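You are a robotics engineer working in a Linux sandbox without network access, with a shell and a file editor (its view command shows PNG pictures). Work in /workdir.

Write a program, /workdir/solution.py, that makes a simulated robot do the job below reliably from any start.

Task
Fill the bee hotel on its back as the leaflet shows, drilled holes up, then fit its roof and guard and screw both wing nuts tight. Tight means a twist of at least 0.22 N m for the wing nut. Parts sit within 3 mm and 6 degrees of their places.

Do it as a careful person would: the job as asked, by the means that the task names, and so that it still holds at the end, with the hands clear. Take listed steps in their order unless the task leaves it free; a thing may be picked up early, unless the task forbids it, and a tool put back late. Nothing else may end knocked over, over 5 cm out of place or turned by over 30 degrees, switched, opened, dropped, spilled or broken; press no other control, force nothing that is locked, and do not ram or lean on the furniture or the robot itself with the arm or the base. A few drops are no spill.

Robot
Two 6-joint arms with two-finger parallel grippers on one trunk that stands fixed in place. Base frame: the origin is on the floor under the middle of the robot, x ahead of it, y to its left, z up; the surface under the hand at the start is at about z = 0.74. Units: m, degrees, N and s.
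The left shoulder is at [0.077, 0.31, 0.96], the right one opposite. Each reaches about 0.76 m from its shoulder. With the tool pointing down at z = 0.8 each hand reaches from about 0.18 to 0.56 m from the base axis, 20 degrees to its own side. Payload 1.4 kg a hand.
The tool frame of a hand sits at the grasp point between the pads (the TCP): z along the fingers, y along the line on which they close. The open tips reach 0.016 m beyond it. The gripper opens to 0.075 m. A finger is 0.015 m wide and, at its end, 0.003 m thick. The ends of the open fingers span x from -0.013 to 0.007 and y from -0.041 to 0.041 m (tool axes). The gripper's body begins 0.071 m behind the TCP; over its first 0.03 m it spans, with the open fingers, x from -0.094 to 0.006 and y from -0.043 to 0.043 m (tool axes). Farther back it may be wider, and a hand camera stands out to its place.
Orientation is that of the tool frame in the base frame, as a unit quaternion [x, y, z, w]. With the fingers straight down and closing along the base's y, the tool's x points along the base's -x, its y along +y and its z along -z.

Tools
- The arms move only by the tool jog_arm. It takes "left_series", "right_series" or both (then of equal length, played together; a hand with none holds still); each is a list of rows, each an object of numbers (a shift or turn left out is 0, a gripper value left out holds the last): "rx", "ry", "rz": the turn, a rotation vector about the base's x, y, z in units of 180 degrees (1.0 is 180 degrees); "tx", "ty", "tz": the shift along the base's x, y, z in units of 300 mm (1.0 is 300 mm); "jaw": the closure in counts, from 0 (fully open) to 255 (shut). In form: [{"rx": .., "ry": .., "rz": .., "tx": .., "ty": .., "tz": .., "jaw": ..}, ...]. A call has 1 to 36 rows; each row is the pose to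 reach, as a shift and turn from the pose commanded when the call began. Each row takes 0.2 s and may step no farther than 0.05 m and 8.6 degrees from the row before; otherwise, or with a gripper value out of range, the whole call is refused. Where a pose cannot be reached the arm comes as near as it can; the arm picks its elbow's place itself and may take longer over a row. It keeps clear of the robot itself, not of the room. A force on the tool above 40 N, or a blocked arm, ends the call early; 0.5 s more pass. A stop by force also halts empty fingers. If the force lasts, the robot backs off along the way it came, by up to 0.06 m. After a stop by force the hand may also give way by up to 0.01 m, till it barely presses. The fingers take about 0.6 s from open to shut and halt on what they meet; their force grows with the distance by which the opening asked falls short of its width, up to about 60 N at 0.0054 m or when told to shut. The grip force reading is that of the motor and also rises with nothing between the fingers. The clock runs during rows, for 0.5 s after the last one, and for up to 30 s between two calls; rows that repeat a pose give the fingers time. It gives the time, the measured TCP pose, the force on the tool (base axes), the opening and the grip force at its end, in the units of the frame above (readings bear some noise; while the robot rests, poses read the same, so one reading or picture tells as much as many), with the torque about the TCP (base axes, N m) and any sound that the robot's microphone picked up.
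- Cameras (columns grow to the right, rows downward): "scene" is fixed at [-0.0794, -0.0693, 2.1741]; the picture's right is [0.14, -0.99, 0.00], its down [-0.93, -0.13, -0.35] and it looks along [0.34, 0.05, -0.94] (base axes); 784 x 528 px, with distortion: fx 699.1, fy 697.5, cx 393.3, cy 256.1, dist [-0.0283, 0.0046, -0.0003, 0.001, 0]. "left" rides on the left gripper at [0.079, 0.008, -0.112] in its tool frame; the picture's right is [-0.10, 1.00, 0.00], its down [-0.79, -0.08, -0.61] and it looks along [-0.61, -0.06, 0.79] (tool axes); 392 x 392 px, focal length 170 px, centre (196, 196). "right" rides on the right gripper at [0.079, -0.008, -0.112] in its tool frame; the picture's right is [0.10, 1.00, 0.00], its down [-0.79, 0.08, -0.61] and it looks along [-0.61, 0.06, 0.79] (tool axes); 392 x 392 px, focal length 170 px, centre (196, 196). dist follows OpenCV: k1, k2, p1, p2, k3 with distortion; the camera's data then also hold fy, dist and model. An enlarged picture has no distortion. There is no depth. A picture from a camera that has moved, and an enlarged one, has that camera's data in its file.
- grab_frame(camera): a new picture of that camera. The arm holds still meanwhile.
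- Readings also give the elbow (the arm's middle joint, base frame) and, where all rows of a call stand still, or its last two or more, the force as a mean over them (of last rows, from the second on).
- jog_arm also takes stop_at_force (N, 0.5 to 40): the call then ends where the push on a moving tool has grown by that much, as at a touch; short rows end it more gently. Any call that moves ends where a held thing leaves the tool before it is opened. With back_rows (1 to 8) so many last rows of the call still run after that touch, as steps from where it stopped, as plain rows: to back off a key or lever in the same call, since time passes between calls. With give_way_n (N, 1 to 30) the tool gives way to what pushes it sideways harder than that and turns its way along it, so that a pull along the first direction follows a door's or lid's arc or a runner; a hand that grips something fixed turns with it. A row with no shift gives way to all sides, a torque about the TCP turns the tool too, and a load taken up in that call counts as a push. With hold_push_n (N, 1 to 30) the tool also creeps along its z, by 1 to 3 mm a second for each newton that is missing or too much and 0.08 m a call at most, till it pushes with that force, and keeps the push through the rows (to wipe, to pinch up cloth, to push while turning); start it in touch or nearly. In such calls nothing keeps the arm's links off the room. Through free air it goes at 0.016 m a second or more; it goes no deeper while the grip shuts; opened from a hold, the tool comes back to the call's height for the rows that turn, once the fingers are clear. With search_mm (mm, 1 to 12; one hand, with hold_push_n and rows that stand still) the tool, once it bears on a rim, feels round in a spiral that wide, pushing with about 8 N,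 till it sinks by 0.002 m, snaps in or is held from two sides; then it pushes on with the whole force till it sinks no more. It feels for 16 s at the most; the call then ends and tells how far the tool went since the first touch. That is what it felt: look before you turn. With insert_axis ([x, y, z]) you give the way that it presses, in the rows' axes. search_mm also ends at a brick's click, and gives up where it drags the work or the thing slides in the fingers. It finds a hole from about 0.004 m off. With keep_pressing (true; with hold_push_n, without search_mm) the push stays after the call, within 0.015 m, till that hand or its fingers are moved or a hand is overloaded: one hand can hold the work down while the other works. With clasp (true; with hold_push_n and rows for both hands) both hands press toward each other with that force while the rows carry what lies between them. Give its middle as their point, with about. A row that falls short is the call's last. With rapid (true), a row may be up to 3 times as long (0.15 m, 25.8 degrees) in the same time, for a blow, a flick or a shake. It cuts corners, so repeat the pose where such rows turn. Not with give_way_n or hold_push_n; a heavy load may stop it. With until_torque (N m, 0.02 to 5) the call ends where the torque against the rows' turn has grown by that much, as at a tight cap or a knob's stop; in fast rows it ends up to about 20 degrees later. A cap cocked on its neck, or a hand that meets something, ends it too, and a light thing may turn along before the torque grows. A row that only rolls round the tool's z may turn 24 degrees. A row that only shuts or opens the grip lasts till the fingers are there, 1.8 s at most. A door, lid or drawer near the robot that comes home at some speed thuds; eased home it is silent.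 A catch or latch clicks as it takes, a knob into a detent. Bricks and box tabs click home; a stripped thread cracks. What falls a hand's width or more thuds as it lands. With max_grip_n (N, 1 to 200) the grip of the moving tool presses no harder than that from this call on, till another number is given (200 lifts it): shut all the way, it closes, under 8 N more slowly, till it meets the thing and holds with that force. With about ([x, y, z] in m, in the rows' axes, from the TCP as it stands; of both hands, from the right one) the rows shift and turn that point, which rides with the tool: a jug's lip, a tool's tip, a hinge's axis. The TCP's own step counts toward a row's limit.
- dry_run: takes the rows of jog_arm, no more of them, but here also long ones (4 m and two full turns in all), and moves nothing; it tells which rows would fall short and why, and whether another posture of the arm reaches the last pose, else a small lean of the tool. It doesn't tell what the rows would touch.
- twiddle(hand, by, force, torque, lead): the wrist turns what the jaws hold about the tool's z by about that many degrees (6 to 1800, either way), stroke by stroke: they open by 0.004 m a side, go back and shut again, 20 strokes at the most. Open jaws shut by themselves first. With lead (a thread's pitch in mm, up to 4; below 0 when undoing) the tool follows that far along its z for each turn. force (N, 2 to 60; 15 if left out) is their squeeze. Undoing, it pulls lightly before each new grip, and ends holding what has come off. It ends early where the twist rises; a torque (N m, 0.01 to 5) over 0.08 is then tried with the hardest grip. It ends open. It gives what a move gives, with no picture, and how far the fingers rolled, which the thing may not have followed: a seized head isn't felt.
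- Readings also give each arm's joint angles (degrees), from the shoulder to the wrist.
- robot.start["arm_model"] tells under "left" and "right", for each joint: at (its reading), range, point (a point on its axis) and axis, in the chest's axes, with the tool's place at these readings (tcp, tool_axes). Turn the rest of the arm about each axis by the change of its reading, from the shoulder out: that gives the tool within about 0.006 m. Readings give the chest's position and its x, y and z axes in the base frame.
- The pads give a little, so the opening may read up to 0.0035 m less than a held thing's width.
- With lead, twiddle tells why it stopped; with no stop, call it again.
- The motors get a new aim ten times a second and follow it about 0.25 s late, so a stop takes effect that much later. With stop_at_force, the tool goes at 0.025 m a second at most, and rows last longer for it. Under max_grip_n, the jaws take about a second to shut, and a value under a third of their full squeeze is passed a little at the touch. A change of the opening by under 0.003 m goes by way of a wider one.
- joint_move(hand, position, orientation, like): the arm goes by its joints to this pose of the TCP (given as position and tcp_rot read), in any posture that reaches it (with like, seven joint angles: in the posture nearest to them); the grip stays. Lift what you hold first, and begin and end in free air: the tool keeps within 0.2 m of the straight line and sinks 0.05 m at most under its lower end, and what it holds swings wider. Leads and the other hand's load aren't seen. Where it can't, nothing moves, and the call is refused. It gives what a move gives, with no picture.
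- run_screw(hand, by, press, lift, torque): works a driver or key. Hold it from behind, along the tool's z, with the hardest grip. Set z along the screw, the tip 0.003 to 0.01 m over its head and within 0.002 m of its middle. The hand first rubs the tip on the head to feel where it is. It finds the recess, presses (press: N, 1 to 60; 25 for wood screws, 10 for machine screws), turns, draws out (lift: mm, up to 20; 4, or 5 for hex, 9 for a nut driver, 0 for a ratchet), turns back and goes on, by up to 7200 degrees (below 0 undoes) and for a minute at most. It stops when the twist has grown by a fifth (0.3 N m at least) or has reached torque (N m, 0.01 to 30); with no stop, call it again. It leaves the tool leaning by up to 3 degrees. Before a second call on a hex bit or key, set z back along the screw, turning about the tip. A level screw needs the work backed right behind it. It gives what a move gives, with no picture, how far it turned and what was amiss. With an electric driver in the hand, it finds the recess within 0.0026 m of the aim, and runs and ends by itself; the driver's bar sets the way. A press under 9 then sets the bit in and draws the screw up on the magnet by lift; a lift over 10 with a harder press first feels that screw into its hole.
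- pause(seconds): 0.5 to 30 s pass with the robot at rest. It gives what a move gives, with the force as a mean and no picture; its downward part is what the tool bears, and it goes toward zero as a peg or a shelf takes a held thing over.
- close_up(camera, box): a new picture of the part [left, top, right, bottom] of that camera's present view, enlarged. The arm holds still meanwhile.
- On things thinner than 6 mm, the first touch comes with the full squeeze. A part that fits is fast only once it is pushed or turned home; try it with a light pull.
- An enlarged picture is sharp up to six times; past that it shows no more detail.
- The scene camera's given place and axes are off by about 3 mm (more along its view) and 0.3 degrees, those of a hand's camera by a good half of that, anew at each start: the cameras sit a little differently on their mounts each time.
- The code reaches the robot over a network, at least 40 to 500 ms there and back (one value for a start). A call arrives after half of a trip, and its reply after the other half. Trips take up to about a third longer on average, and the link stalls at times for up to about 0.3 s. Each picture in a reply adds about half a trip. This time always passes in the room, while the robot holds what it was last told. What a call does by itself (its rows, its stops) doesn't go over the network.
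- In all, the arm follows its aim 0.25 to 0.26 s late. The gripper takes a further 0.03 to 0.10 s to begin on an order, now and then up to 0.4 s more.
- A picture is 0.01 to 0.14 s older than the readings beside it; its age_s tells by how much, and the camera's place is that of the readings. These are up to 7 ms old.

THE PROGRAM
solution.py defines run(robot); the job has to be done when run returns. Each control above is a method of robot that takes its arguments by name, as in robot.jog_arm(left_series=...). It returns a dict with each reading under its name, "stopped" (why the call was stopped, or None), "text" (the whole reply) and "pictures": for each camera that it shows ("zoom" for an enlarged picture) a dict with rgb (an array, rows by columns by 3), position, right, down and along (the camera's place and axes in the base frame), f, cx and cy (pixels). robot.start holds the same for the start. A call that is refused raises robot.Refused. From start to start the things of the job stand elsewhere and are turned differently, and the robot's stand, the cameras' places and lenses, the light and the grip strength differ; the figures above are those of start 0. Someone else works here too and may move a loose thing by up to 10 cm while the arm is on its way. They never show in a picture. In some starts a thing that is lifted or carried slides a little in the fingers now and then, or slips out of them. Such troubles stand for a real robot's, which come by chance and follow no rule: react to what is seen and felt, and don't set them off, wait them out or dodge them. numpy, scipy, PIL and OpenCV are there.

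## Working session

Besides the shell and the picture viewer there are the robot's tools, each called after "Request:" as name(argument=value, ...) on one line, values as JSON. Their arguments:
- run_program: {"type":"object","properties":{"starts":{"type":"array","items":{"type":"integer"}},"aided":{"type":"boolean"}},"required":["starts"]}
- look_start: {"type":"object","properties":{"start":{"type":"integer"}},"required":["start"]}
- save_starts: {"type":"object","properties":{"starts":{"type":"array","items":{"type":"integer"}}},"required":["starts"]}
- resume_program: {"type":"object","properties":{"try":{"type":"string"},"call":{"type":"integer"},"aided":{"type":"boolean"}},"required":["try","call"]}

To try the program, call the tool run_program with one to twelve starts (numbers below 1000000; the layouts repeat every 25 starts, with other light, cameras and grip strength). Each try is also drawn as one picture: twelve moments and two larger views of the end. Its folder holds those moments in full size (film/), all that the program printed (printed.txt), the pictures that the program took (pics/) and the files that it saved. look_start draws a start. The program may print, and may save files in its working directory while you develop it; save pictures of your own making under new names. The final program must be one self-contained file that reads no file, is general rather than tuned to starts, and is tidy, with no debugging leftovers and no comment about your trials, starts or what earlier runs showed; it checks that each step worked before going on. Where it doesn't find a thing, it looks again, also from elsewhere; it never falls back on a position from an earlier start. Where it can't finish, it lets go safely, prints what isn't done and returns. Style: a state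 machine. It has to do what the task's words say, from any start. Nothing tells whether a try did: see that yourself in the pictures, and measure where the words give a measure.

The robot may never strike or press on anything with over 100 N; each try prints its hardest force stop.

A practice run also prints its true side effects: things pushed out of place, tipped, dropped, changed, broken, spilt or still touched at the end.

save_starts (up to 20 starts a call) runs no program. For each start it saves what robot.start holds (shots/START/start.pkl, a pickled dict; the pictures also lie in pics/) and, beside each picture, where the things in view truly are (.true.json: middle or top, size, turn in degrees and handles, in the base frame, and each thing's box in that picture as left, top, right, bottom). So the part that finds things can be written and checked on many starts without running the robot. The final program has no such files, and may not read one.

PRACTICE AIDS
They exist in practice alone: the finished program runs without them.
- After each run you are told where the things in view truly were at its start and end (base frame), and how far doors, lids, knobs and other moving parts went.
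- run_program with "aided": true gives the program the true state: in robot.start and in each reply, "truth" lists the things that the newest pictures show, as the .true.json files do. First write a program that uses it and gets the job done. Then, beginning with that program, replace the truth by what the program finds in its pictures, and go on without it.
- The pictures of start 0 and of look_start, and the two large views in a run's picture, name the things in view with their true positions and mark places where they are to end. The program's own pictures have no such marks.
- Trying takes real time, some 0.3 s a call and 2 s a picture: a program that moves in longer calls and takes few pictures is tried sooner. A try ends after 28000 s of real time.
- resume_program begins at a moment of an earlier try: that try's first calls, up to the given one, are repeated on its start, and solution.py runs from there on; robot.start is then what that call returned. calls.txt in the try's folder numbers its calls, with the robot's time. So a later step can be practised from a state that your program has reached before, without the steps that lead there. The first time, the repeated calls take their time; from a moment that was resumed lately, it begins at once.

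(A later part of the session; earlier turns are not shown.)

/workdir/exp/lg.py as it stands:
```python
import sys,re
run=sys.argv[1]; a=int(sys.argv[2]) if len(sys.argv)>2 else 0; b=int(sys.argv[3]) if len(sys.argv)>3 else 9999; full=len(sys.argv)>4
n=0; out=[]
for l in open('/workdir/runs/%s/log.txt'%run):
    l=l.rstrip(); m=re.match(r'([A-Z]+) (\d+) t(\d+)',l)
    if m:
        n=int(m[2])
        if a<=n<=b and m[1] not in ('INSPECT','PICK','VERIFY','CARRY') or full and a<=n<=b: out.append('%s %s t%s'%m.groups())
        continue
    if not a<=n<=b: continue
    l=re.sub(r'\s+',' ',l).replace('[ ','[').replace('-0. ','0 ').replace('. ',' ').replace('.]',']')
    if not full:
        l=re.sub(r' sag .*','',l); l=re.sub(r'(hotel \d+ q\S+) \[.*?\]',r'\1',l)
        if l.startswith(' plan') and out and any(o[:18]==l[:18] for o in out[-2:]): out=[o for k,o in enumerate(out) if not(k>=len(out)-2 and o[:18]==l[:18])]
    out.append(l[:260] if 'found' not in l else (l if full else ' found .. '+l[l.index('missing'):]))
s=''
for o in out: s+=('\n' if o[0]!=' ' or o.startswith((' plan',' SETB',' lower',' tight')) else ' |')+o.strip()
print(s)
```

```bash
cd /workdir && cat src/scout.py
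```

```text
from calib import *
from planner import *

PARK, STILL = (0.22, 60, 0, 1.12), 6
CASE_STATIONS = [(0.32, -35, 5, 1.08), (0.34, -25, 20, 1.1), (0.28, -50, 12, 1.1)]
CALIBRATION_VIEWS = [(0.27, 15, -25, -60), (0.3, 35, -20, 45), (0.26, 10, 0, 0), (0.32, 40, 0, 0), (0.3, 35, 20, -45),
                     (0.27, 15, 25, 60)]
SURVEY_STATIONS = ([(0.15, azimuth, 10, 1.09) for azimuth in (40, 5, -30, -62)]
                   + [(0.31, azimuth, 10, 1.07) for azimuth in (-50, -20, 10, 35)]
                   + [(0.39, azimuth, 27, 1.04) for azimuth in (15, -10, -35)])
TILES = [(0, 0, 196, 196), (98, 0, 294, 196), (196, 0, 392, 196)]
SIGHTS = np.array([Z] + [turn(Z, way) @ turn(Y, slant) @ Z for slant in (18, 35, 50) for way in range(0, 360, 30)])
HOTEL_LEVELS = tuple(TABLE + vec(FLOOR, PEG_TOP, RIM - 0.001, RIM + GUARD_PLATE))
PLAUSIBLE = 0.5


class Crew:
    """The two arms, of which one works while the other is parked, or comes over as a helper to look."""

    def __init__(self, robot, world):
        self.world, self.arms = world, [Arm(robot, side) for side in ARM_BASE]
        self.active = self.helper = None

    def idle(self):
        return next(arm for arm in self.arms if arm is not self.active)

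    def busy(self):
        """The working hand and its load, as things in the other arm's way."""
        return [Thing(WRIST, self.active.T), *(Thing(self.active.load.thing.kind, body.T) for body in self.active.held())]

    def send(self, arm, q, rest=0, gap=None):
        arm.sync(sum(each.stops for each in self.arms))
        way = self.world.route(arm, q, gap, self.busy() if arm is self.helper else ())
        if way is None:
            raise Setback("there is no free way for the arm")
        arm.travel(way, rest, gap)

    def summon(self, q):
        self.helper = self.idle()
        self.send(self.helper, q, STILL)

    def dismiss(self):
        if self.helper is not None:
            self.send(self.helper, self.helper.station(*PARK))
        self.helper = None

    def nearest(self, point):
        return min(self.arms, key=lambda arm: norm(point - ARM_BASE[arm.side]) - 0.05 * (arm is self.active))

    def go(self, arm, q, rest=0, gap=None):
        self.dismiss()
        if self.active is not arm:
            self.park()
        self.active = arm
        self.send(arm, q, rest, gap)

    def park(self):
        if self.active is not None:
            self.go(self.active, self.active.station(*PARK))
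        self.active = None


def viewpoints(world, arm, body, distance, count, axis=None, more=()):
    """Joint angles from which the camera sees the body well, each from another side; the first looks along the axis."""
    azimuth = heading(body.middle - ARM_BASE[arm.side])
    turns = np.array([turn(turn(Z, azimuth) @ X, side) @ tool_axes(azimuth, lean, roll)
                      for lean in range(0, 61, 10) for side in (-25, 0, 25) for roll in (-50, 0, 50)])
    right, down, along = np.moveaxis(-SIGHTS @ turns @ arm.camera[:3, :3], -1, 0)
    which, sight = np.nonzero((np.abs(right) < 0.45 * along) & (np.abs(down + 0.58 * along) < 0.22 * along))
    which, sight, further = np.tile(which, 4), np.tile(sight, 4), np.repeat([0, 0.04, 0.09, 0.16], len(which))
    eyes = body.middle + SIGHTS[sight] * (distance + further)[:, None]
    hands = shifted(np.array([pose(R) for R in turns])[which], eyes - turns[which] @ arm.camera[:3, 3])
    q, probes = arm.joints(hands), apply(body.T, some(body.shape.points, 24))
    others = [other for other in (*world.solids(), *more) if other is not body]
    hidden = np.array([np.any([other.hides(body.middle + distance * way, probes, 0) for other in others
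                               if norm(other.middle - body.middle) < other.shape.radius + 0.1] or [probes[:, 0] < 0], 0).mean()
                       for way in SIGHTS])
    cost = 14 * further + 5 * hidden[sight] + excess(-joint_margin(q), -10, 6) + np.abs(q - arm.q).max(1) / 90
    cost[(joint_margin(q) < 3) | (lowest(hands, arm.spheres()) < UNSEEN_TOP + 0.012)] = np.inf
    usable = np.flatnonzero(np.isfinite(cost))
    if len(usable):
        cost[usable[gaps(hands[usable], arm.spheres()[::3], [*world.without(), *more]).min(1) < 0.025]] = np.inf
    chosen, wish = [], 0 if axis is None else 12 * (1 - np.abs(SIGHTS[sight] @ axis))
    while len(chosen) < count and np.isfinite(cost).any():
        best = np.argmin(cost + (0 if chosen else wish))
        if more and world.route(arm, q[best], more=more) is None:
            cost[sight == sight[best]] = np.inf
            continue
        chosen.append(q[best])
        cost += 40 * (SIGHTS[sight] @ SIGHTS[sight[best]] - math.cos(math.radians(36))).clip(0)
    return chosen


def case_in(view, expected=()):
    """The empty case, wherever the picture shows it in the middle of the table; the arm may still be uncalibrated."""
    def fitted(guess):
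        prior = spread(0.02, 0.012, 3, 5)
        return fit_edges([view], CASE.shape, guess, prior, 0.004, start=fit_edges([view], CASE.shape, guess, prior, 0.009).T)

    suggested = Finder([view], vec(0.15, -0.35), vec(0.8, 0.35), 0.004).suggestions(CASE, [], 4)
    guesses = [*expected, *(T @ pose(turn(Z, yaw)) for _, T in suggested for yaw in range(0, 360, 90))]
    best = Fit(CASE.shape, np.eye(4))
    for _ in range(3):
        best = max([best, *map(fitted, guesses)], key=lambda fit: fit.quality)
        if best.quality > 0.76:
            break
        guesses = [best.T @ pose(turn(Z, yaw), 0.014 * way) for yaw in (0, 180) for way in (0 * X, X, -X, Y, -Y, Z, -Z)]
    return fit_edges([view], CASE.shape, best.T, spread(0.02, 0.02, 5, 5), 0.002)


def shows_holes(view, thing, height):
    """Whether the thing's end face at this height has small dark spots."""
    x, y = np.meshgrid(*[np.arange(-0.025, 0.025, 0.001)] * 2)
    pixels = view.project(apply(thing.T, np.stack([x, y, 0 * x + height], -1))).astype(np.float32)
    face = cv2.remap(view.rgb.mean(2).astype(np.float32), pixels, None, cv2.INTER_LINEAR) + 3
    inside = thing.shape.distance(np.stack([x.ravel(), y.ravel(), np.full(x.size, LENGTH / 2)], 1)) < -0.003
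    return (face < 0.7 * cv2.morphologyEx(face, cv2.MORPH_CLOSE, np.ones((11, 11)))).ravel()[inside].mean() > 0.04


class Scout:
    """Takes the pictures and keeps the world up to date with them."""

    def __init__(self, crew):
        self.crew, self.world, self.surveys, self.dismissed = crew, crew.world, 0, []

    def sightings(self, arm):
        for station in CASE_STATIONS:
            self.crew.go(arm, arm.station(*station), STILL)
            first = case_in(arm.look())
            if first.quality > PLAUSIBLE:
                break
        else:
            raise Setback("the case is not in sight")
        found, case = [], Body(CASE.shape, first.T)
        for aspect in CALIBRATION_VIEWS:
            q = viewpoint(arm, case.middle, *aspect)
            if q is not None:
                self.crew.go(arm, q, STILL)
                view = arm.look(case.middle, 0.3)
                fit = case_in(view, [case.T])
                if fit.quality > 0.68:
                    found.append(Sighting(arm, view, fit))
                    case.T = calibrate(found)[0]
        return found

    def calibrate(self):
        """Learn both arms' errors from pictures of the case."""
        found = [sighting for arm in self.crew.arms for sighting in self.sightings(arm)]
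        found = max(([s for s in found if s.case[:3, 0] @ one.case[:3, 0] > 0.97] for one in found), key=len, default=[])
        case, misfits = calibrate(found) if found else (None, [])
        if any(sum(s.arm is arm and misfit < 2.5 for s, misfit in zip(found, misfits)) < 4 for arm in self.crew.arms):
            raise Setback("the pictures of the case disagree")
        self.world.things.append(Thing(CASE, case))

    def survey(self, wanted):
        """Look over the whole table, each time from other places, and find the fixtures and the loose things anew."""
        world, views = self.world, []
        self.dismissed = self.dismissed if self.surveys % 2 else []
        change = vec(0.02, 7, 0, -0.015) * (0, 1, -1)[self.surveys % 3]
        self.surveys += 1
        for arm in sorted(self.crew.arms, key=lambda arm: arm is not self.crew.active):
            for station in SURVEY_STATIONS:
                self.crew.go(arm, arm.station(*(station + change)), STILL, FULL_GAP)
                views += [arm.crop(tile) for tile in TILES]
        finder = Finder(views)
        kept = FIXED if len(world.hotel()) > 1 else (TRUNK,)
        world.things = [thing for thing in world.things if thing.kind in kept] + world.hotel()
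        self.find_hotel(finder)
        for kind in (BENCH, LEAFLET, BOARD):
            if world.one(kind) is None:
                found = finder.sole(kind, world.known())
                if found is None or found.quality < 0.25:
                    raise Setback(f"the {kind.name} is not in sight")
                world.things += [found, Thing(COUNTER, levelled(found.T, TABLE))] if kind is BENCH else [found]
        self.gather(finder, wanted)

    def gather(self, finder, wanted):
        """Add the missing things that the pictures show on the table or the hotel, then look closely at other specks."""
        world, middle = self.world, self.world.one(CASE).middle[:2]
        self.add(finder, wanted)
        if world.missing(wanted) and len(world.hotel()) > 1:
            self.add(Finder(finder.views, middle - 0.13, middle + 0.13), wanted, HOTEL_LEVELS)
        looks = 2 + sum(world.missing(wanted).values())
        for point in finder.specks(world.known()) if world.missing(wanted) else ():
            explained = any(thing.distance(point[None])[0] < 0.0085 for thing in world.known())
            explained |= any(norm((point - speck)[:2]) < 0.015 for speck in self.dismissed)
            if looks and world.missing(wanted) and not explained:
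                looks, count = looks - 1, len(world.things)
                self.add(self.pictures(self.crew.nearest(point), Body(NUT.shape, pose(p=point)), 3, 0.13), wanted)
                self.dismissed += [point] * (len(world.things) == count)

    def add(self, finder, wanted, supports=(TABLE, TRAY)):
        """Add what the pictures show of the things that are still missing."""
        world = self.world
        for kind in (GUARD, ROOF):
            found = finder.sole(kind, world.known(), 8) if world.missing(wanted)[kind] and TABLE in supports else None
            if found is not None and found.quality > 0.4:
                world.things.append(found)
        small = {kind: count for kind, count in world.missing(wanted).items() if kind not in (GUARD, ROOF)}
        world.things += finder.small(small, world.known(), supports)

    def pictures(self, arm, body, count, size, axis=None):
        views = []
        for q in viewpoints(self.world, arm, body, 0.165 + 0.4 * size, count, axis):
            self.crew.go(arm, q, STILL)
            views.append(arm.look(body.middle, size))
        return Finder(views, body.middle[:2] - size / 2, body.middle[:2] + size / 2)

    def search(self, body, wanted):
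        """Look for the missing things around the place where one was last."""
        self.gather(self.pictures(self.crew.nearest(body.middle), body, 4, 2 * body.shape.radius + 0.25), wanted)

    def inspect(self, arm, thing):
        """Look closely at a loose thing, and at which end is drilled; False if it isn't there."""
        axis = thing.T[:3, 2].copy()
        finder = self.pictures(arm, thing, 2, 2 * thing.shape.radius + 0.05, axis if abs(axis[2]) < 0.5 else None)
        found = finder.again(thing, self.world.known(thing))
        if found.quality < PLAUSIBLE:
            return False
        thing.T = found.T
        if thing.kind in DRILLED:
            facing = [unit(view.eye - thing.middle) @ thing.T[:3, 2] for view in finder.views]
            k = np.argmax(np.abs(facing))
            if abs(facing[k]) < 0.35:
                raise Setback(f"no end of the {thing.kind.name} was in view")
            if shows_holes(finder.views[k], thing, LENGTH * (facing[k] > 0)) != (facing[k] > 0):
                thing.T = thing.T @ END_OVER_END
        return True

    def find_hotel(self, finder):
        landmark = self.world.landmark()
        found = finder.again(landmark, self.world.known(*self.world.hotel()), self.world.hotel())
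        if found.quality > 0.4:
            self.world.move(landmark, found.T)
        return found.quality > 0.4

    def search_hotel(self, arm):
        if not self.find_hotel(self.pictures(arm, self.world.landmark(), 3, 0.45)):
            raise Setback("the case is not in sight")

    def glance(self, arm, thing):
        """Correct a loose thing's pose from where the hand is; False if it isn't there."""
        view, others = arm.look(thing.middle, 2 * thing.shape.radius + 0.03), self.world.solids(thing)
        prior = spread(0.005, 0.0012, 0.8, 4, pivot=thing.middle - thing.T[:3, 3])
        fit = fit_edges([view], thing.shape, thing.T, prior, 0.002, others, sweep(view, thing, others, 0.008))
        if fit.quality > PLAUSIBLE:
            self.world.move(thing, fit.T)
        return fit.quality > PLAUSIBLE

    def hotel_in(self, view, more):
        landmark = self.world.landmark()
        guess = Body(landmark.shape, landmark.T if landmark.tilted else levelled(landmark.T, landmark.support))
        others, prior = self.world.solids(landmark) + more, spread(0.008, 0.003, 0.6, 2)

        def fitted(start):
            rough = fit_edges([view], guess.shape, guess.T, prior, 0.004, others, start)
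            return fit_edges([view], guess.shape, guess.T, prior, 0.002, others, rough.T)

        return max(fitted(guess.T), fitted(sweep(view, guess, others, 0.012)), key=lambda fit: fit.quality)

    def see_hotel(self, arm):
        """Correct the hotel's pose from where the hand is; False if it isn't there."""
        landmark = self.world.landmark()
        fit = self.hotel_in(arm.look(landmark.middle, 0.25), arm.held())
        if fit.quality > PLAUSIBLE:
            self.world.move(landmark, fit.T)
        return fit.quality > PLAUSIBLE

    def side_views(self, arm):
        """The other arm's picture of the load over the hotel, if it gets one. The hotel in it tells where it was taken."""
        crew, landmark, busy = self.crew, self.world.landmark(), self.crew.busy()
        helper, views = crew.idle(), []
        for q in viewpoints(self.world, helper, busy[-1], 0.25, 1, arm.T[:3, 1], busy):
            try:
                crew.summon(q)
            except Setback as trouble:
                print(f"no view from the side: {trouble}")
                break
            view = helper.look((landmark.middle + 2 * busy[-1].middle) / 3, 0.26)
            fit = self.hotel_in(view, [arm.body, busy[-1]])
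            view.T = landmark.T @ inv(fit.T) @ view.T
            views += [view] * (fit.quality > PLAUSIBLE)
        crew.dismiss()
        return views

    def see_load(self, arm, beside=()):
        """Measure how the load lies in the fingers; True if it has slid.

        The hand's own camera sees a slide poorly: without a view from the side it has to fit clearly better."""
        load, body = arm.load, arm.held()[0]
        views, others = [arm.look(body.middle, 2.3 * body.shape.radius + 0.01), *beside], self.world.solids() + [arm.body]
        pivot, slack = -arm.T[:3, :3] @ load.gripped[:3, 3], [0] + [0.001] * len(beside)

        def fitted(hold, give):
            skew = 0.6 * len(views)
            prior = spread((0.001 * give, 0.0015), 0.001 * give, (skew, 0.7 * give * len(views)), skew, arm.T[:3, :3], pivot)
            fit = fit_edges(views, body.shape, arm.T @ hold, prior, 0.002 + 0.001 * give, others, slack=slack)
            return fit_edges(views, body.shape, arm.T @ hold, prior, 0.0015, others, fit.T, slack)

        down = arm.T[:3, :3].T @ -Z * (1, 0, 1)
        holds = [load.gripped @ pose(turn(Z, spin)) for spin in (0, -11, 11, -22, 22)[:5 if load.thing.kind is NUT else 1]]
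        fits = [fitted(hold, 1) for hold in holds]
        k = np.argmax([fit.quality - 0.06 * bool(k) for k, fit in enumerate(fits)])
        still = fits[k]
        slid = max((fitted(pose(turn(Y, tilt), depth * down) @ holds[k], 3) for depth in (0, 0.005, 0.01)
                    for tilt in (0, -7, 7, -14, 14)[:5 if beside else 3]), key=lambda fit: fit.quality)
        margin = 0.01 if beside else 0.2 if load.thing.kind in DIVIDERS else 0.07
        best = slid if slid.quality > max(still.quality + margin, PLAUSIBLE) else still
        load.T = inv(arm.T) @ best.T
        if beside and best.quality > PLAUSIBLE:
            load.gripped = load.T
        return best is slid

    def see_part(self, view, part):
        """The best match for a fitted part at or above its seat; a nut may be at any turn, and cocked on its stud."""
        others, reach = self.world.solids(part), 0.003 if part.kind is LOG else 0.002

        def worth(fit):
            return fit.quality - 4 * abs(fit.middle[2] - part.middle[2])

        def best(steps, turns, prior, way=Z):
            starts = [shifted(part.T, step * way) @ turned(np.eye(4), R, part.shape.middle) for step in steps for R in turns]
            return max((fit_edges([view], part.shape, start, prior, reach, others) for start in starts), key=worth)

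        if part.kind is not NUT:
            found = [best((0, 0.005, 0.01, 0.015, 0.02, 0.026), [UPRIGHT], spread(0.001, 0.003, 1.5, 1))]
            if part.kind is LOG:
                along = self.world.one(CASE).T[:3, 0]
                found.append(best(np.linspace(-0.006, 0.006, 5), [UPRIGHT], spread(0.003, 0.0005, 0.3, 1), along))
            return max(found, key=worth)
        spins = [turn(Z, spin) for spin in range(0, 180, 15)]
        found = best((0.001, 0.005, 0.009, 0.013), spins, spread(0.001, 0.003, 1.5, 8))
        if found.quality < 0.55:
            tilts = [spin @ turn(axis, 20) for spin in spins for axis in (X, -X, Y, -Y)]
            cocked = best((0.005, 0.009), tilts, spread(0.0015, 0.003, 5, 8))
            found = cocked if cocked.quality > found.quality + 0.08 else found
        return found

    def see_hooked(self, views, pipe):
        """The best match for a pipe that has caught on top of its peg and leans away from there."""
        peg, others = vec(*pipe.middle[:2], TABLE + PEG_TOP), self.world.solids(pipe)

        def fitted(start, reach):
            prior = spread(0.005, 0.004, 8, 1, pivot=peg - start[:3, 3])
            return fit_edges(views, pipe.shape, start, prior, reach, others, slack=reach / 4)

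        rough = [fitted(pose(turn(turn(Z, way) @ X, tilt), peg - depth * Z), 0.007)
                 for tilt, depth in ((12, 0.002), (24, 0.003), (36, 0.005), (48, 0.002)) for way in range(0, 360, 20)]
        rough.sort(key=lambda fit: -fit.quality)
        return max((fitted(fitted(fit.T, 0.007).T, 0.003) for fit in rough[:8]), key=lambda fit: fit.quality)

    def check_seat(self, arm, part, highest):
        """A fitted part as it is seen, None if it isn't. Other sides are looked at unless it is plainly down."""
        def down(fit):
            return fit.middle[2] - part.middle[2] <= highest

        found, views, least = [], [], 0.9 * PLAUSIBLE
        arm.play([arm.aim] * 3)
        near = self.see_hotel(arm)
        if not near:
            self.search_hotel(arm)
        for q in [None] * near + viewpoints(self.world, arm, part, 0.2 + part.shape.radius, 3 - near):
            if q is not None:
                self.crew.go(arm, q, STILL)
                before = part.T
                if not self.see_hotel(arm):
                    continue
                for earlier in (*views, *found):
                    earlier.T = part.T @ inv(before) @ earlier.T
            views.append(arm.look(part.middle, 2.3 * part.shape.radius + (0.02 if q is None else 0.04)))
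            found.append(self.see_part(views[-1], part))
            if found[-1].quality > (least if part.kind is NUT else 0.6) and down(found[-1]):
                return found[-1]
        if part.kind in PIPES and views:
            found.append(self.see_hooked(views, part))
        found = [fit for fit in found if fit.quality > least]
        return max(found, key=lambda fit: fit.quality + 0.1 * down(fit), default=None)
```

```bash
cd /workdir && cat exp/pic.py exp/ov.py exp/replay.py; ls runs/034_start65 runs/034_start65/film; ls runs/034_start65/ov | tr '\n' ' ' | cut -c1-3000
```

```text
# raw pictures of calls: python exp/pic.py RUN size cols call...
import sys,pickle,os,cv2,numpy as np
name=sys.argv[1]; size=int(sys.argv[2]); cols=int(sys.argv[3]); want=list(map(int,sys.argv[4:])); f=open('/workdir/runs/%s/calls.pkl'%name,'rb'); n=min(int(x[:4]) for x in os.listdir('/workdir/runs/%s/st'%name)); ims=[]
while n<max(want):
    c=pickle.load(f)
    if c[0]=='note': continue
    n+=1
    if n in want:
        for p in c[2].get('pictures',{}).values():
            im=cv2.resize(np.ascontiguousarray(p['rgb'][...,::-1]),(size,size),interpolation=cv2.INTER_AREA); cv2.putText(im,str(n),(3,14),0,.5,(0,255,255),1); ims.append(im)
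ims+=[0*ims[0]]*(-len(ims)%cols)
cv2.imwrite('/workdir/v/a.png',np.vstack([np.hstack(ims[k:k+cols]) for k in range(0,len(ims),cols)]))
import sys,glob,cv2,numpy as np
run=sys.argv[1]; size=int(sys.argv[2]); cols=int(sys.argv[3]); ims=[]
for a in sys.argv[4:]:
    r=run
    if ':' in a: r,a=a.split(':')
    n,_,tag=a.partition('_')
    for f in sorted(glob.glob('/workdir/runs/%s/ov/%04d_%s*.jpg'%(r,int(n),tag))):
        im=cv2.imread(f); k=size/max(im.shape[:2]); im=cv2.resize(im,None,fx=k,fy=k,interpolation=cv2.INTER_AREA); cv2.putText(im,f.split('/')[-1][:-4],(3,14),0,.5,(0,255,255),1); ims.append(im)
h=max(i.shape[0] for i in ims); w=max(i.shape[1] for i in ims); W=np.zeros((h*((len(ims)+cols-1)//cols),w*min(cols,len(ims)),3),np.uint8)
for k,i in enumerate(ims): W[k//cols*h:k//cols*h+i.shape[0],k%cols*w:k%cols*w+i.shape[1]]=i
cv2.imwrite('/workdir/v/a.png',W)
from devrun import *
import devrun
from ana import sheet
np.set_printoptions(precision=1,suppress=True,linewidth=200)
class Replay:
    class Refused(Exception): pass
    def __init__(s,name,n):
        f=open('/workdir/runs/%s/calls.pkl'%name,'rb'); s.C=[]
        while True:
            try: s.C.append(pickle.load(f))
            except Exception: break
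        s.start=s.C[0][2]; s.C=[c for c in s.C if c[0]!='note']; s.base=min(int(x[:4]) for x in os.listdir('/workdir/runs/%s/st'%name)); s.n=n
    def __getattr__(s,name):
        def call(**kw):
            c=s.C[s.n-s.base]; s.n+=1
            assert c[0]==name,(name,c[0],s.n); return c[2]
        return call
def state(name,n):
    G.robot=Replay(name,n); G.job=load_state(name,n); upgrade(G.job); G.log=sys.stdout; G.pics=False; return G.job
def seek(j,n):
    """bring the arms' readings to just before call n (1-based)"""
    R=G.robot
    for k in range(R.n,n-1):
        c=R.C[k-R.base]
        if 'left_position' in c[2]:
            for a in j.crew.arms:
                if c[0]!='jog_arm' or a.side+'_series' in c[1]: lg,G.log=G.log,None; a.read(c[2]); G.log=lg
    R.n=n-1
runs/034_start65:
calls.pkl
calls.txt
film
film.png
log.txt
ov
pics
printed.txt
solution.py
st

runs/034_start65/film:
00_0s.png
01_49s.png
02_119s.png
03_225s.png
04_357s.png
05_559s.png
06_865s.png
07_1067s.png
08_1344s.png
09_1653s.png
10_2147s.png
11_2511s.png
0120_plan.jpg 0125_again0.jpg 0125_again1.jpg 0128_glance.jpg 0132_again0.jpg 0132_again1.jpg 0135_glance.jpg 0141_load.jpg 0151_again0.jpg 0151_again1.jpg 0151_again2.jpg 0154_glance.jpg 0161_load.jpg 0171_again0.jpg 0171_again1.jpg 0171_again2.jpg 0176_again0.jpg 0176_again1.jpg 0179_glance.jpg 0185_hotel.jpg 0189_load.jpg 0189_side.jpg 0191_hotel.jpg 0192_load.jpg 0194_hotel.jpg 0195_load.jpg 0207_hotel.jpg 0208_part.jpg 0212_again0.jpg 0212_again1.jpg 0215_glance.jpg 0220_hotel.jpg 0224_load.jpg 0224_side.jpg 0226_hotel.jpg 0227_load.jpg 0229_hotel.jpg 0230_load.jpg 0241_hotel.jpg 0242_part.jpg 0247_again0.jpg 0247_again1.jpg 0250_glance.jpg 0255_hotel.jpg 0259_load.jpg 0259_side.jpg 0261_hotel.jpg 0262_load.jpg 0271_hotel.jpg 0272_part.jpg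 0277_again0.jpg 0277_again1.jpg 0280_glance.jpg 0285_hotel.jpg 0289_load.jpg 0289_side.jpg 0291_hotel.jpg 0292_load.jpg 0301_hotel.jpg 0302_part.jpg 0307_again0.jpg 0307_again1.jpg 0311_glance.jpg 0316_hotel.jpg 0320_load.jpg 0320_side.jpg 0322_hotel.jpg 0323_load.jpg 0332_hotel.jpg 0333_part.jpg 0338_again0.jpg 0338_again1.jpg 0341_glance.jpg 0346_hotel.jpg 0350_load.jpg 0350_side.jpg 0352_hotel.jpg 0353_load.jpg 0361_hotel.jpg 0362_part.jpg 0366_again0.jpg 0366_again1.jpg 0369_glance.jpg 0374_hotel.jpg 0378_load.jpg 0378_side.jpg 0380_hotel.jpg 0381_load.jpg 0393_hotel.jpg 0394_part.jpg 0398_again0.jpg 0398_again1.jpg 0401_glance.jpg 0406_hotel.jpg 0410_load.jpg 0410_side.jpg 0412_hotel.jpg 0413_load.jpg 0422_hotel.jpg 0423_part.jpg 0427_again0.jpg 0427_again1.jpg 0430_glance.jpg 0435_hotel.jpg 0439_load.jpg 0439_side.jpg 0441_hotel.jpg 0442_load.jpg 0450_hotel.jpg 0451_part.jpg 0455_again0.jpg 0455_again1.jpg 0458_glance.jpg 0463_hotel.jpg 0467_load.jpg 0467_side.jpg 0469_hotel.jpg 0470_load.jpg 0480_hotel.jpg 0481_part.jpg 0485_again0.jpg 0485_again1.jpg 0489_glance.jpg 0495_load.jpg 0498_load.jpg 0506_again0.jpg 0506_again1.jpg 0509_glance.jpg 0514_hotel.jpg 0518_load.jpg 0518_side.jpg 0520_hotel.jpg 0521_load.jpg 0529_hotel.jpg 0530_part.jpg 0535_again0.jpg 0535_again1.jpg 0543_plan.jpg 0547_again0.jpg 0547_again1.jpg 0555_plan.jpg 0644_plan.jpg 0733_plan.jpg 0740_plan.jpg 0747_plan.jpg 0753_plan.jpg 0759_plan.jpg 0848_plan.jpg 0854_plan.jpg 0858_again0.jpg 0858_again1.jpg 0861_glance.jpg 0867_load.jpg 0875_again0.jpg 0875_again1.jpg 0878_glance.jpg 0883_hotel.jpg 0887_load.jpg 0887_side.jpg 0889_hotel.jpg 0890_load.jpg 0894_load.jpg 0894_side.jpg 0902_hotel.jpg 0903_part.jpg 0908_again0.jpg 0908_again1.jpg 0911_glance.jpg 0916_hotel.jpg 0920_load.jpg 0920_side.jpg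 0922_hotel.jpg 0923_load.jpg 0925_hotel.jpg 0926_load.jpg 0937_hotel.jpg 0938_part.jpg 0940_hotel.jpg 0941_part.jpg 0946_again0.jpg 0946_again1.jpg 0949_glance.jpg 0954_hotel.jpg 0958_load.jpg 0958_side.jpg 0960_hotel.jpg 0961_load.jpg 0971_hotel.jpg 0972_part.jpg 0977_again0.jpg 0977_again1.jpg 0980_glance.jpg 0985_hotel.jpg 0989_load.jpg 0989_side.jpg 0991_hotel.jpg 0992_load.jpg 0994_hotel.jpg 0995_load.jpg 1003_hotel.jpg 1004_part.jpg 
```

```bash
cd /workdir && python exp/lg.py 034_start65 0 270 | cut -c1-330; python exp/ov.py 034_start65 500 2 120_plan 644_plan 1008_again 1110_again
```

```text
START 0 t0 |jump 1 left |jump 2 right
CALIBRATE 2 t3 |calib [1.5 0.6 0.8 1 1.2 1.4 0.7 1 1.4 1 1.2 1.1] ('left', array([-0.4, 0.3, 0 , -0.9, 0.1, 0.2]), array([-5 , -0.8, 0.4])) ('right', array([-1.1, 0.2, -0.9, -7.8, -1.8, -1.5]), array([-36 , 0.7, 1.4]))
SURVEY 31 t80 |again 120 q0.87 66 [-0.5 1 0 -0.1 -0.1 0 ] |found .. missing {} 38s
CHOOSE 120 t175 |again 125 q0.82 2 [0.7 0.7 -0.3 0.2 -0.1 -0.2]
plan r drilled block (0.293 -0.053 0.769) yaw 65 tilt 0 r0.34 lean 0 skew 0 gap 51 -> spot (0.28 -0.62) yaw -135 tilt 0 lean 0 cost 9.2 0.4s |glance 128 q0.04 [0.6 2.8 0.1 0.1 0.1 0.6]
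CHOOSE 128 t228 |again 132 q0.92 2 [8.9 -68.8 -0.3 -0.2 0.1 -0.2]
plan r drilled block (0.302 -0.122 0.769) yaw 64 tilt 0 r0.30 lean 10 skew 0 gap 51 -> spot (0.28 -0.62) yaw -135 tilt 0 lean 10 cost 9.3 0.4s |glance 135 q0.74 [-0.3 -0.1 0.3 -0.3 0.1 -0.3] |grasp 138 [-1.4 -1.8 -1 -0.1 0.3 0 ] gap 28.6 of 28.8 |load q0.80 [-0.4 0.9 1.9 -0.4 -0.1 0.2]
CHOOSE 145 t264 |again 151 q0.86 3 [0.2 -2.2 0 0.2 0 0 ]
plan r case (0.443 -0.120 0.788) yaw -100 tilt 0 r0.42 lean 0 skew 0 gap 38 -> spot (0.34 -0.09) yaw -150 tilt 0 lean 0 cost 8.2 0.2s |glance 154 q0.88 [1 1.6 -0.5 -0.1 -0.1 0 ] |grasp 158 [-0.2 0.6 -0.5 0 0.2 0.2] gap 15.6 of 15.7 |load q0.83 [0.2 0.9 1.4 -0.4 0.1 0 ]
CHOOSE 165 t307
plan r case (0.342 -0.097 0.787) yaw -150 tilt 0 r0.35 lean 0 skew 0 gap 38 -> spot (0.34 -0.09) yaw -150 tilt 0 lean 0 cost 8.1 0.2s |again 171 q0.78 3 [-1.3 -3.4 0.1 0.1 0 -0.5]
CHOOSE 171 t318 |again 176 q0.91 2 [0.6 0.8 -0.8 0.3 0 0.2]
plan l long divider (0.554 0.243 0.775) yaw 90 tilt 1 r0.50 lean 9 skew 0 gap 30 -> place lean 10 cost 2.6 0.0s |glance 179 q0.91 [1.9 -1.4 0.1 0 0.4 -0.1] |grasp 182 [-0.7 0.5 -0.6 0.1 0.1 0 ] gap 7.3 of 7.8 |side q0.82 [-3.5 2.1 -2.1 0.6 0.1 0.6] across 0.69 |hotel 185 q0.83 both q0.85 [1.2 -1 0.1 -0.2 0.4 0 ] foot [0.3 -3.8 1
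lower 202 goal -0 ok (-1.6 -0.7 75) (-1.4 -0.8 70) (-0.7 -0.5 54) (-0.6 -0.4 52) (-0.8 -0.3 28) (-0.6 -0.4 7) (-0.7 -0.3 -0) |hotel 207 q0.84 |part 208 q0.86 [0 0.1 -0.1 0 -0.2 -0.1]
CHOOSE 208 t388 |again 212 q0.95 2 [0.4 3.3 0 0.1 0.2 0.4]
plan l short divider (0.499 0.245 0.777) yaw 90 tilt 0 r0.44 lean 10 skew 0 gap 30 -> place lean 10 cost 2.9 0.0s |glance 215 q0.67 [-0.1 -1.3 -1.8 -0.1 -0.4 -0.2] |grasp 218 [-0.4 0.9 1.6 -0.1 0.1 0.1] gap 7.3 of 7.8 |side q0.77 [1 2.6 -0.1 0.6 -0.3 0.6] across 0.66 |hotel 220 q0.89 both q0.83 [-0.6 -1.4 0.2 0 0.4 0.1] foot [-2
lower 236 goal 0 ok (-0.7 0.8 58) w(-0.9 -0.9 53) (-0.9 0.2 53) (-1.2 0.4 32) (-1.2 0.5 11) (-1.3 0.6 0) |hotel 241 q0.88 |part 242 q0.92 [0.2 0.2 0.7 0.3 -0.4 0 ]
CHOOSE 242 t456 |again 247 q0.90 2 [0.5 2.9 -0.3 0.2 -0.1 -0.5]
plan r bamboo cane (0.265 0.006 0.769) yaw -0 tilt 0 r0.37 lean 0 skew 0 gap 40 -> place lean 1 cost 0.3 0.4s |glance 250 q0.57 [-0.1 0.8 -1.1 0.2 -0.2 0 ] |grasp 253 [0.8 1.4 0.3 0.4 -0.4 0.2] gap 16.6 of 18.0 |side q0.83 [-5.3 -2 -2 -0.3 0.1 -0.2] across 0.40 |hotel 255 q0.79 both q0.85 [-0.4 0.8 -1.1 0 0.3 0 ] foot [1.8 -1.2 
lower 266 goal -0 ok (-0.3 0.3 53) (-0.8 0.6 30) (-1.1 0.2 19) (-0.1 0.7 -2) |hotel 271 q0.78 |part 272 q0.88 [0.3 0.2 -0.7 0 -0.1 0 ]
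```

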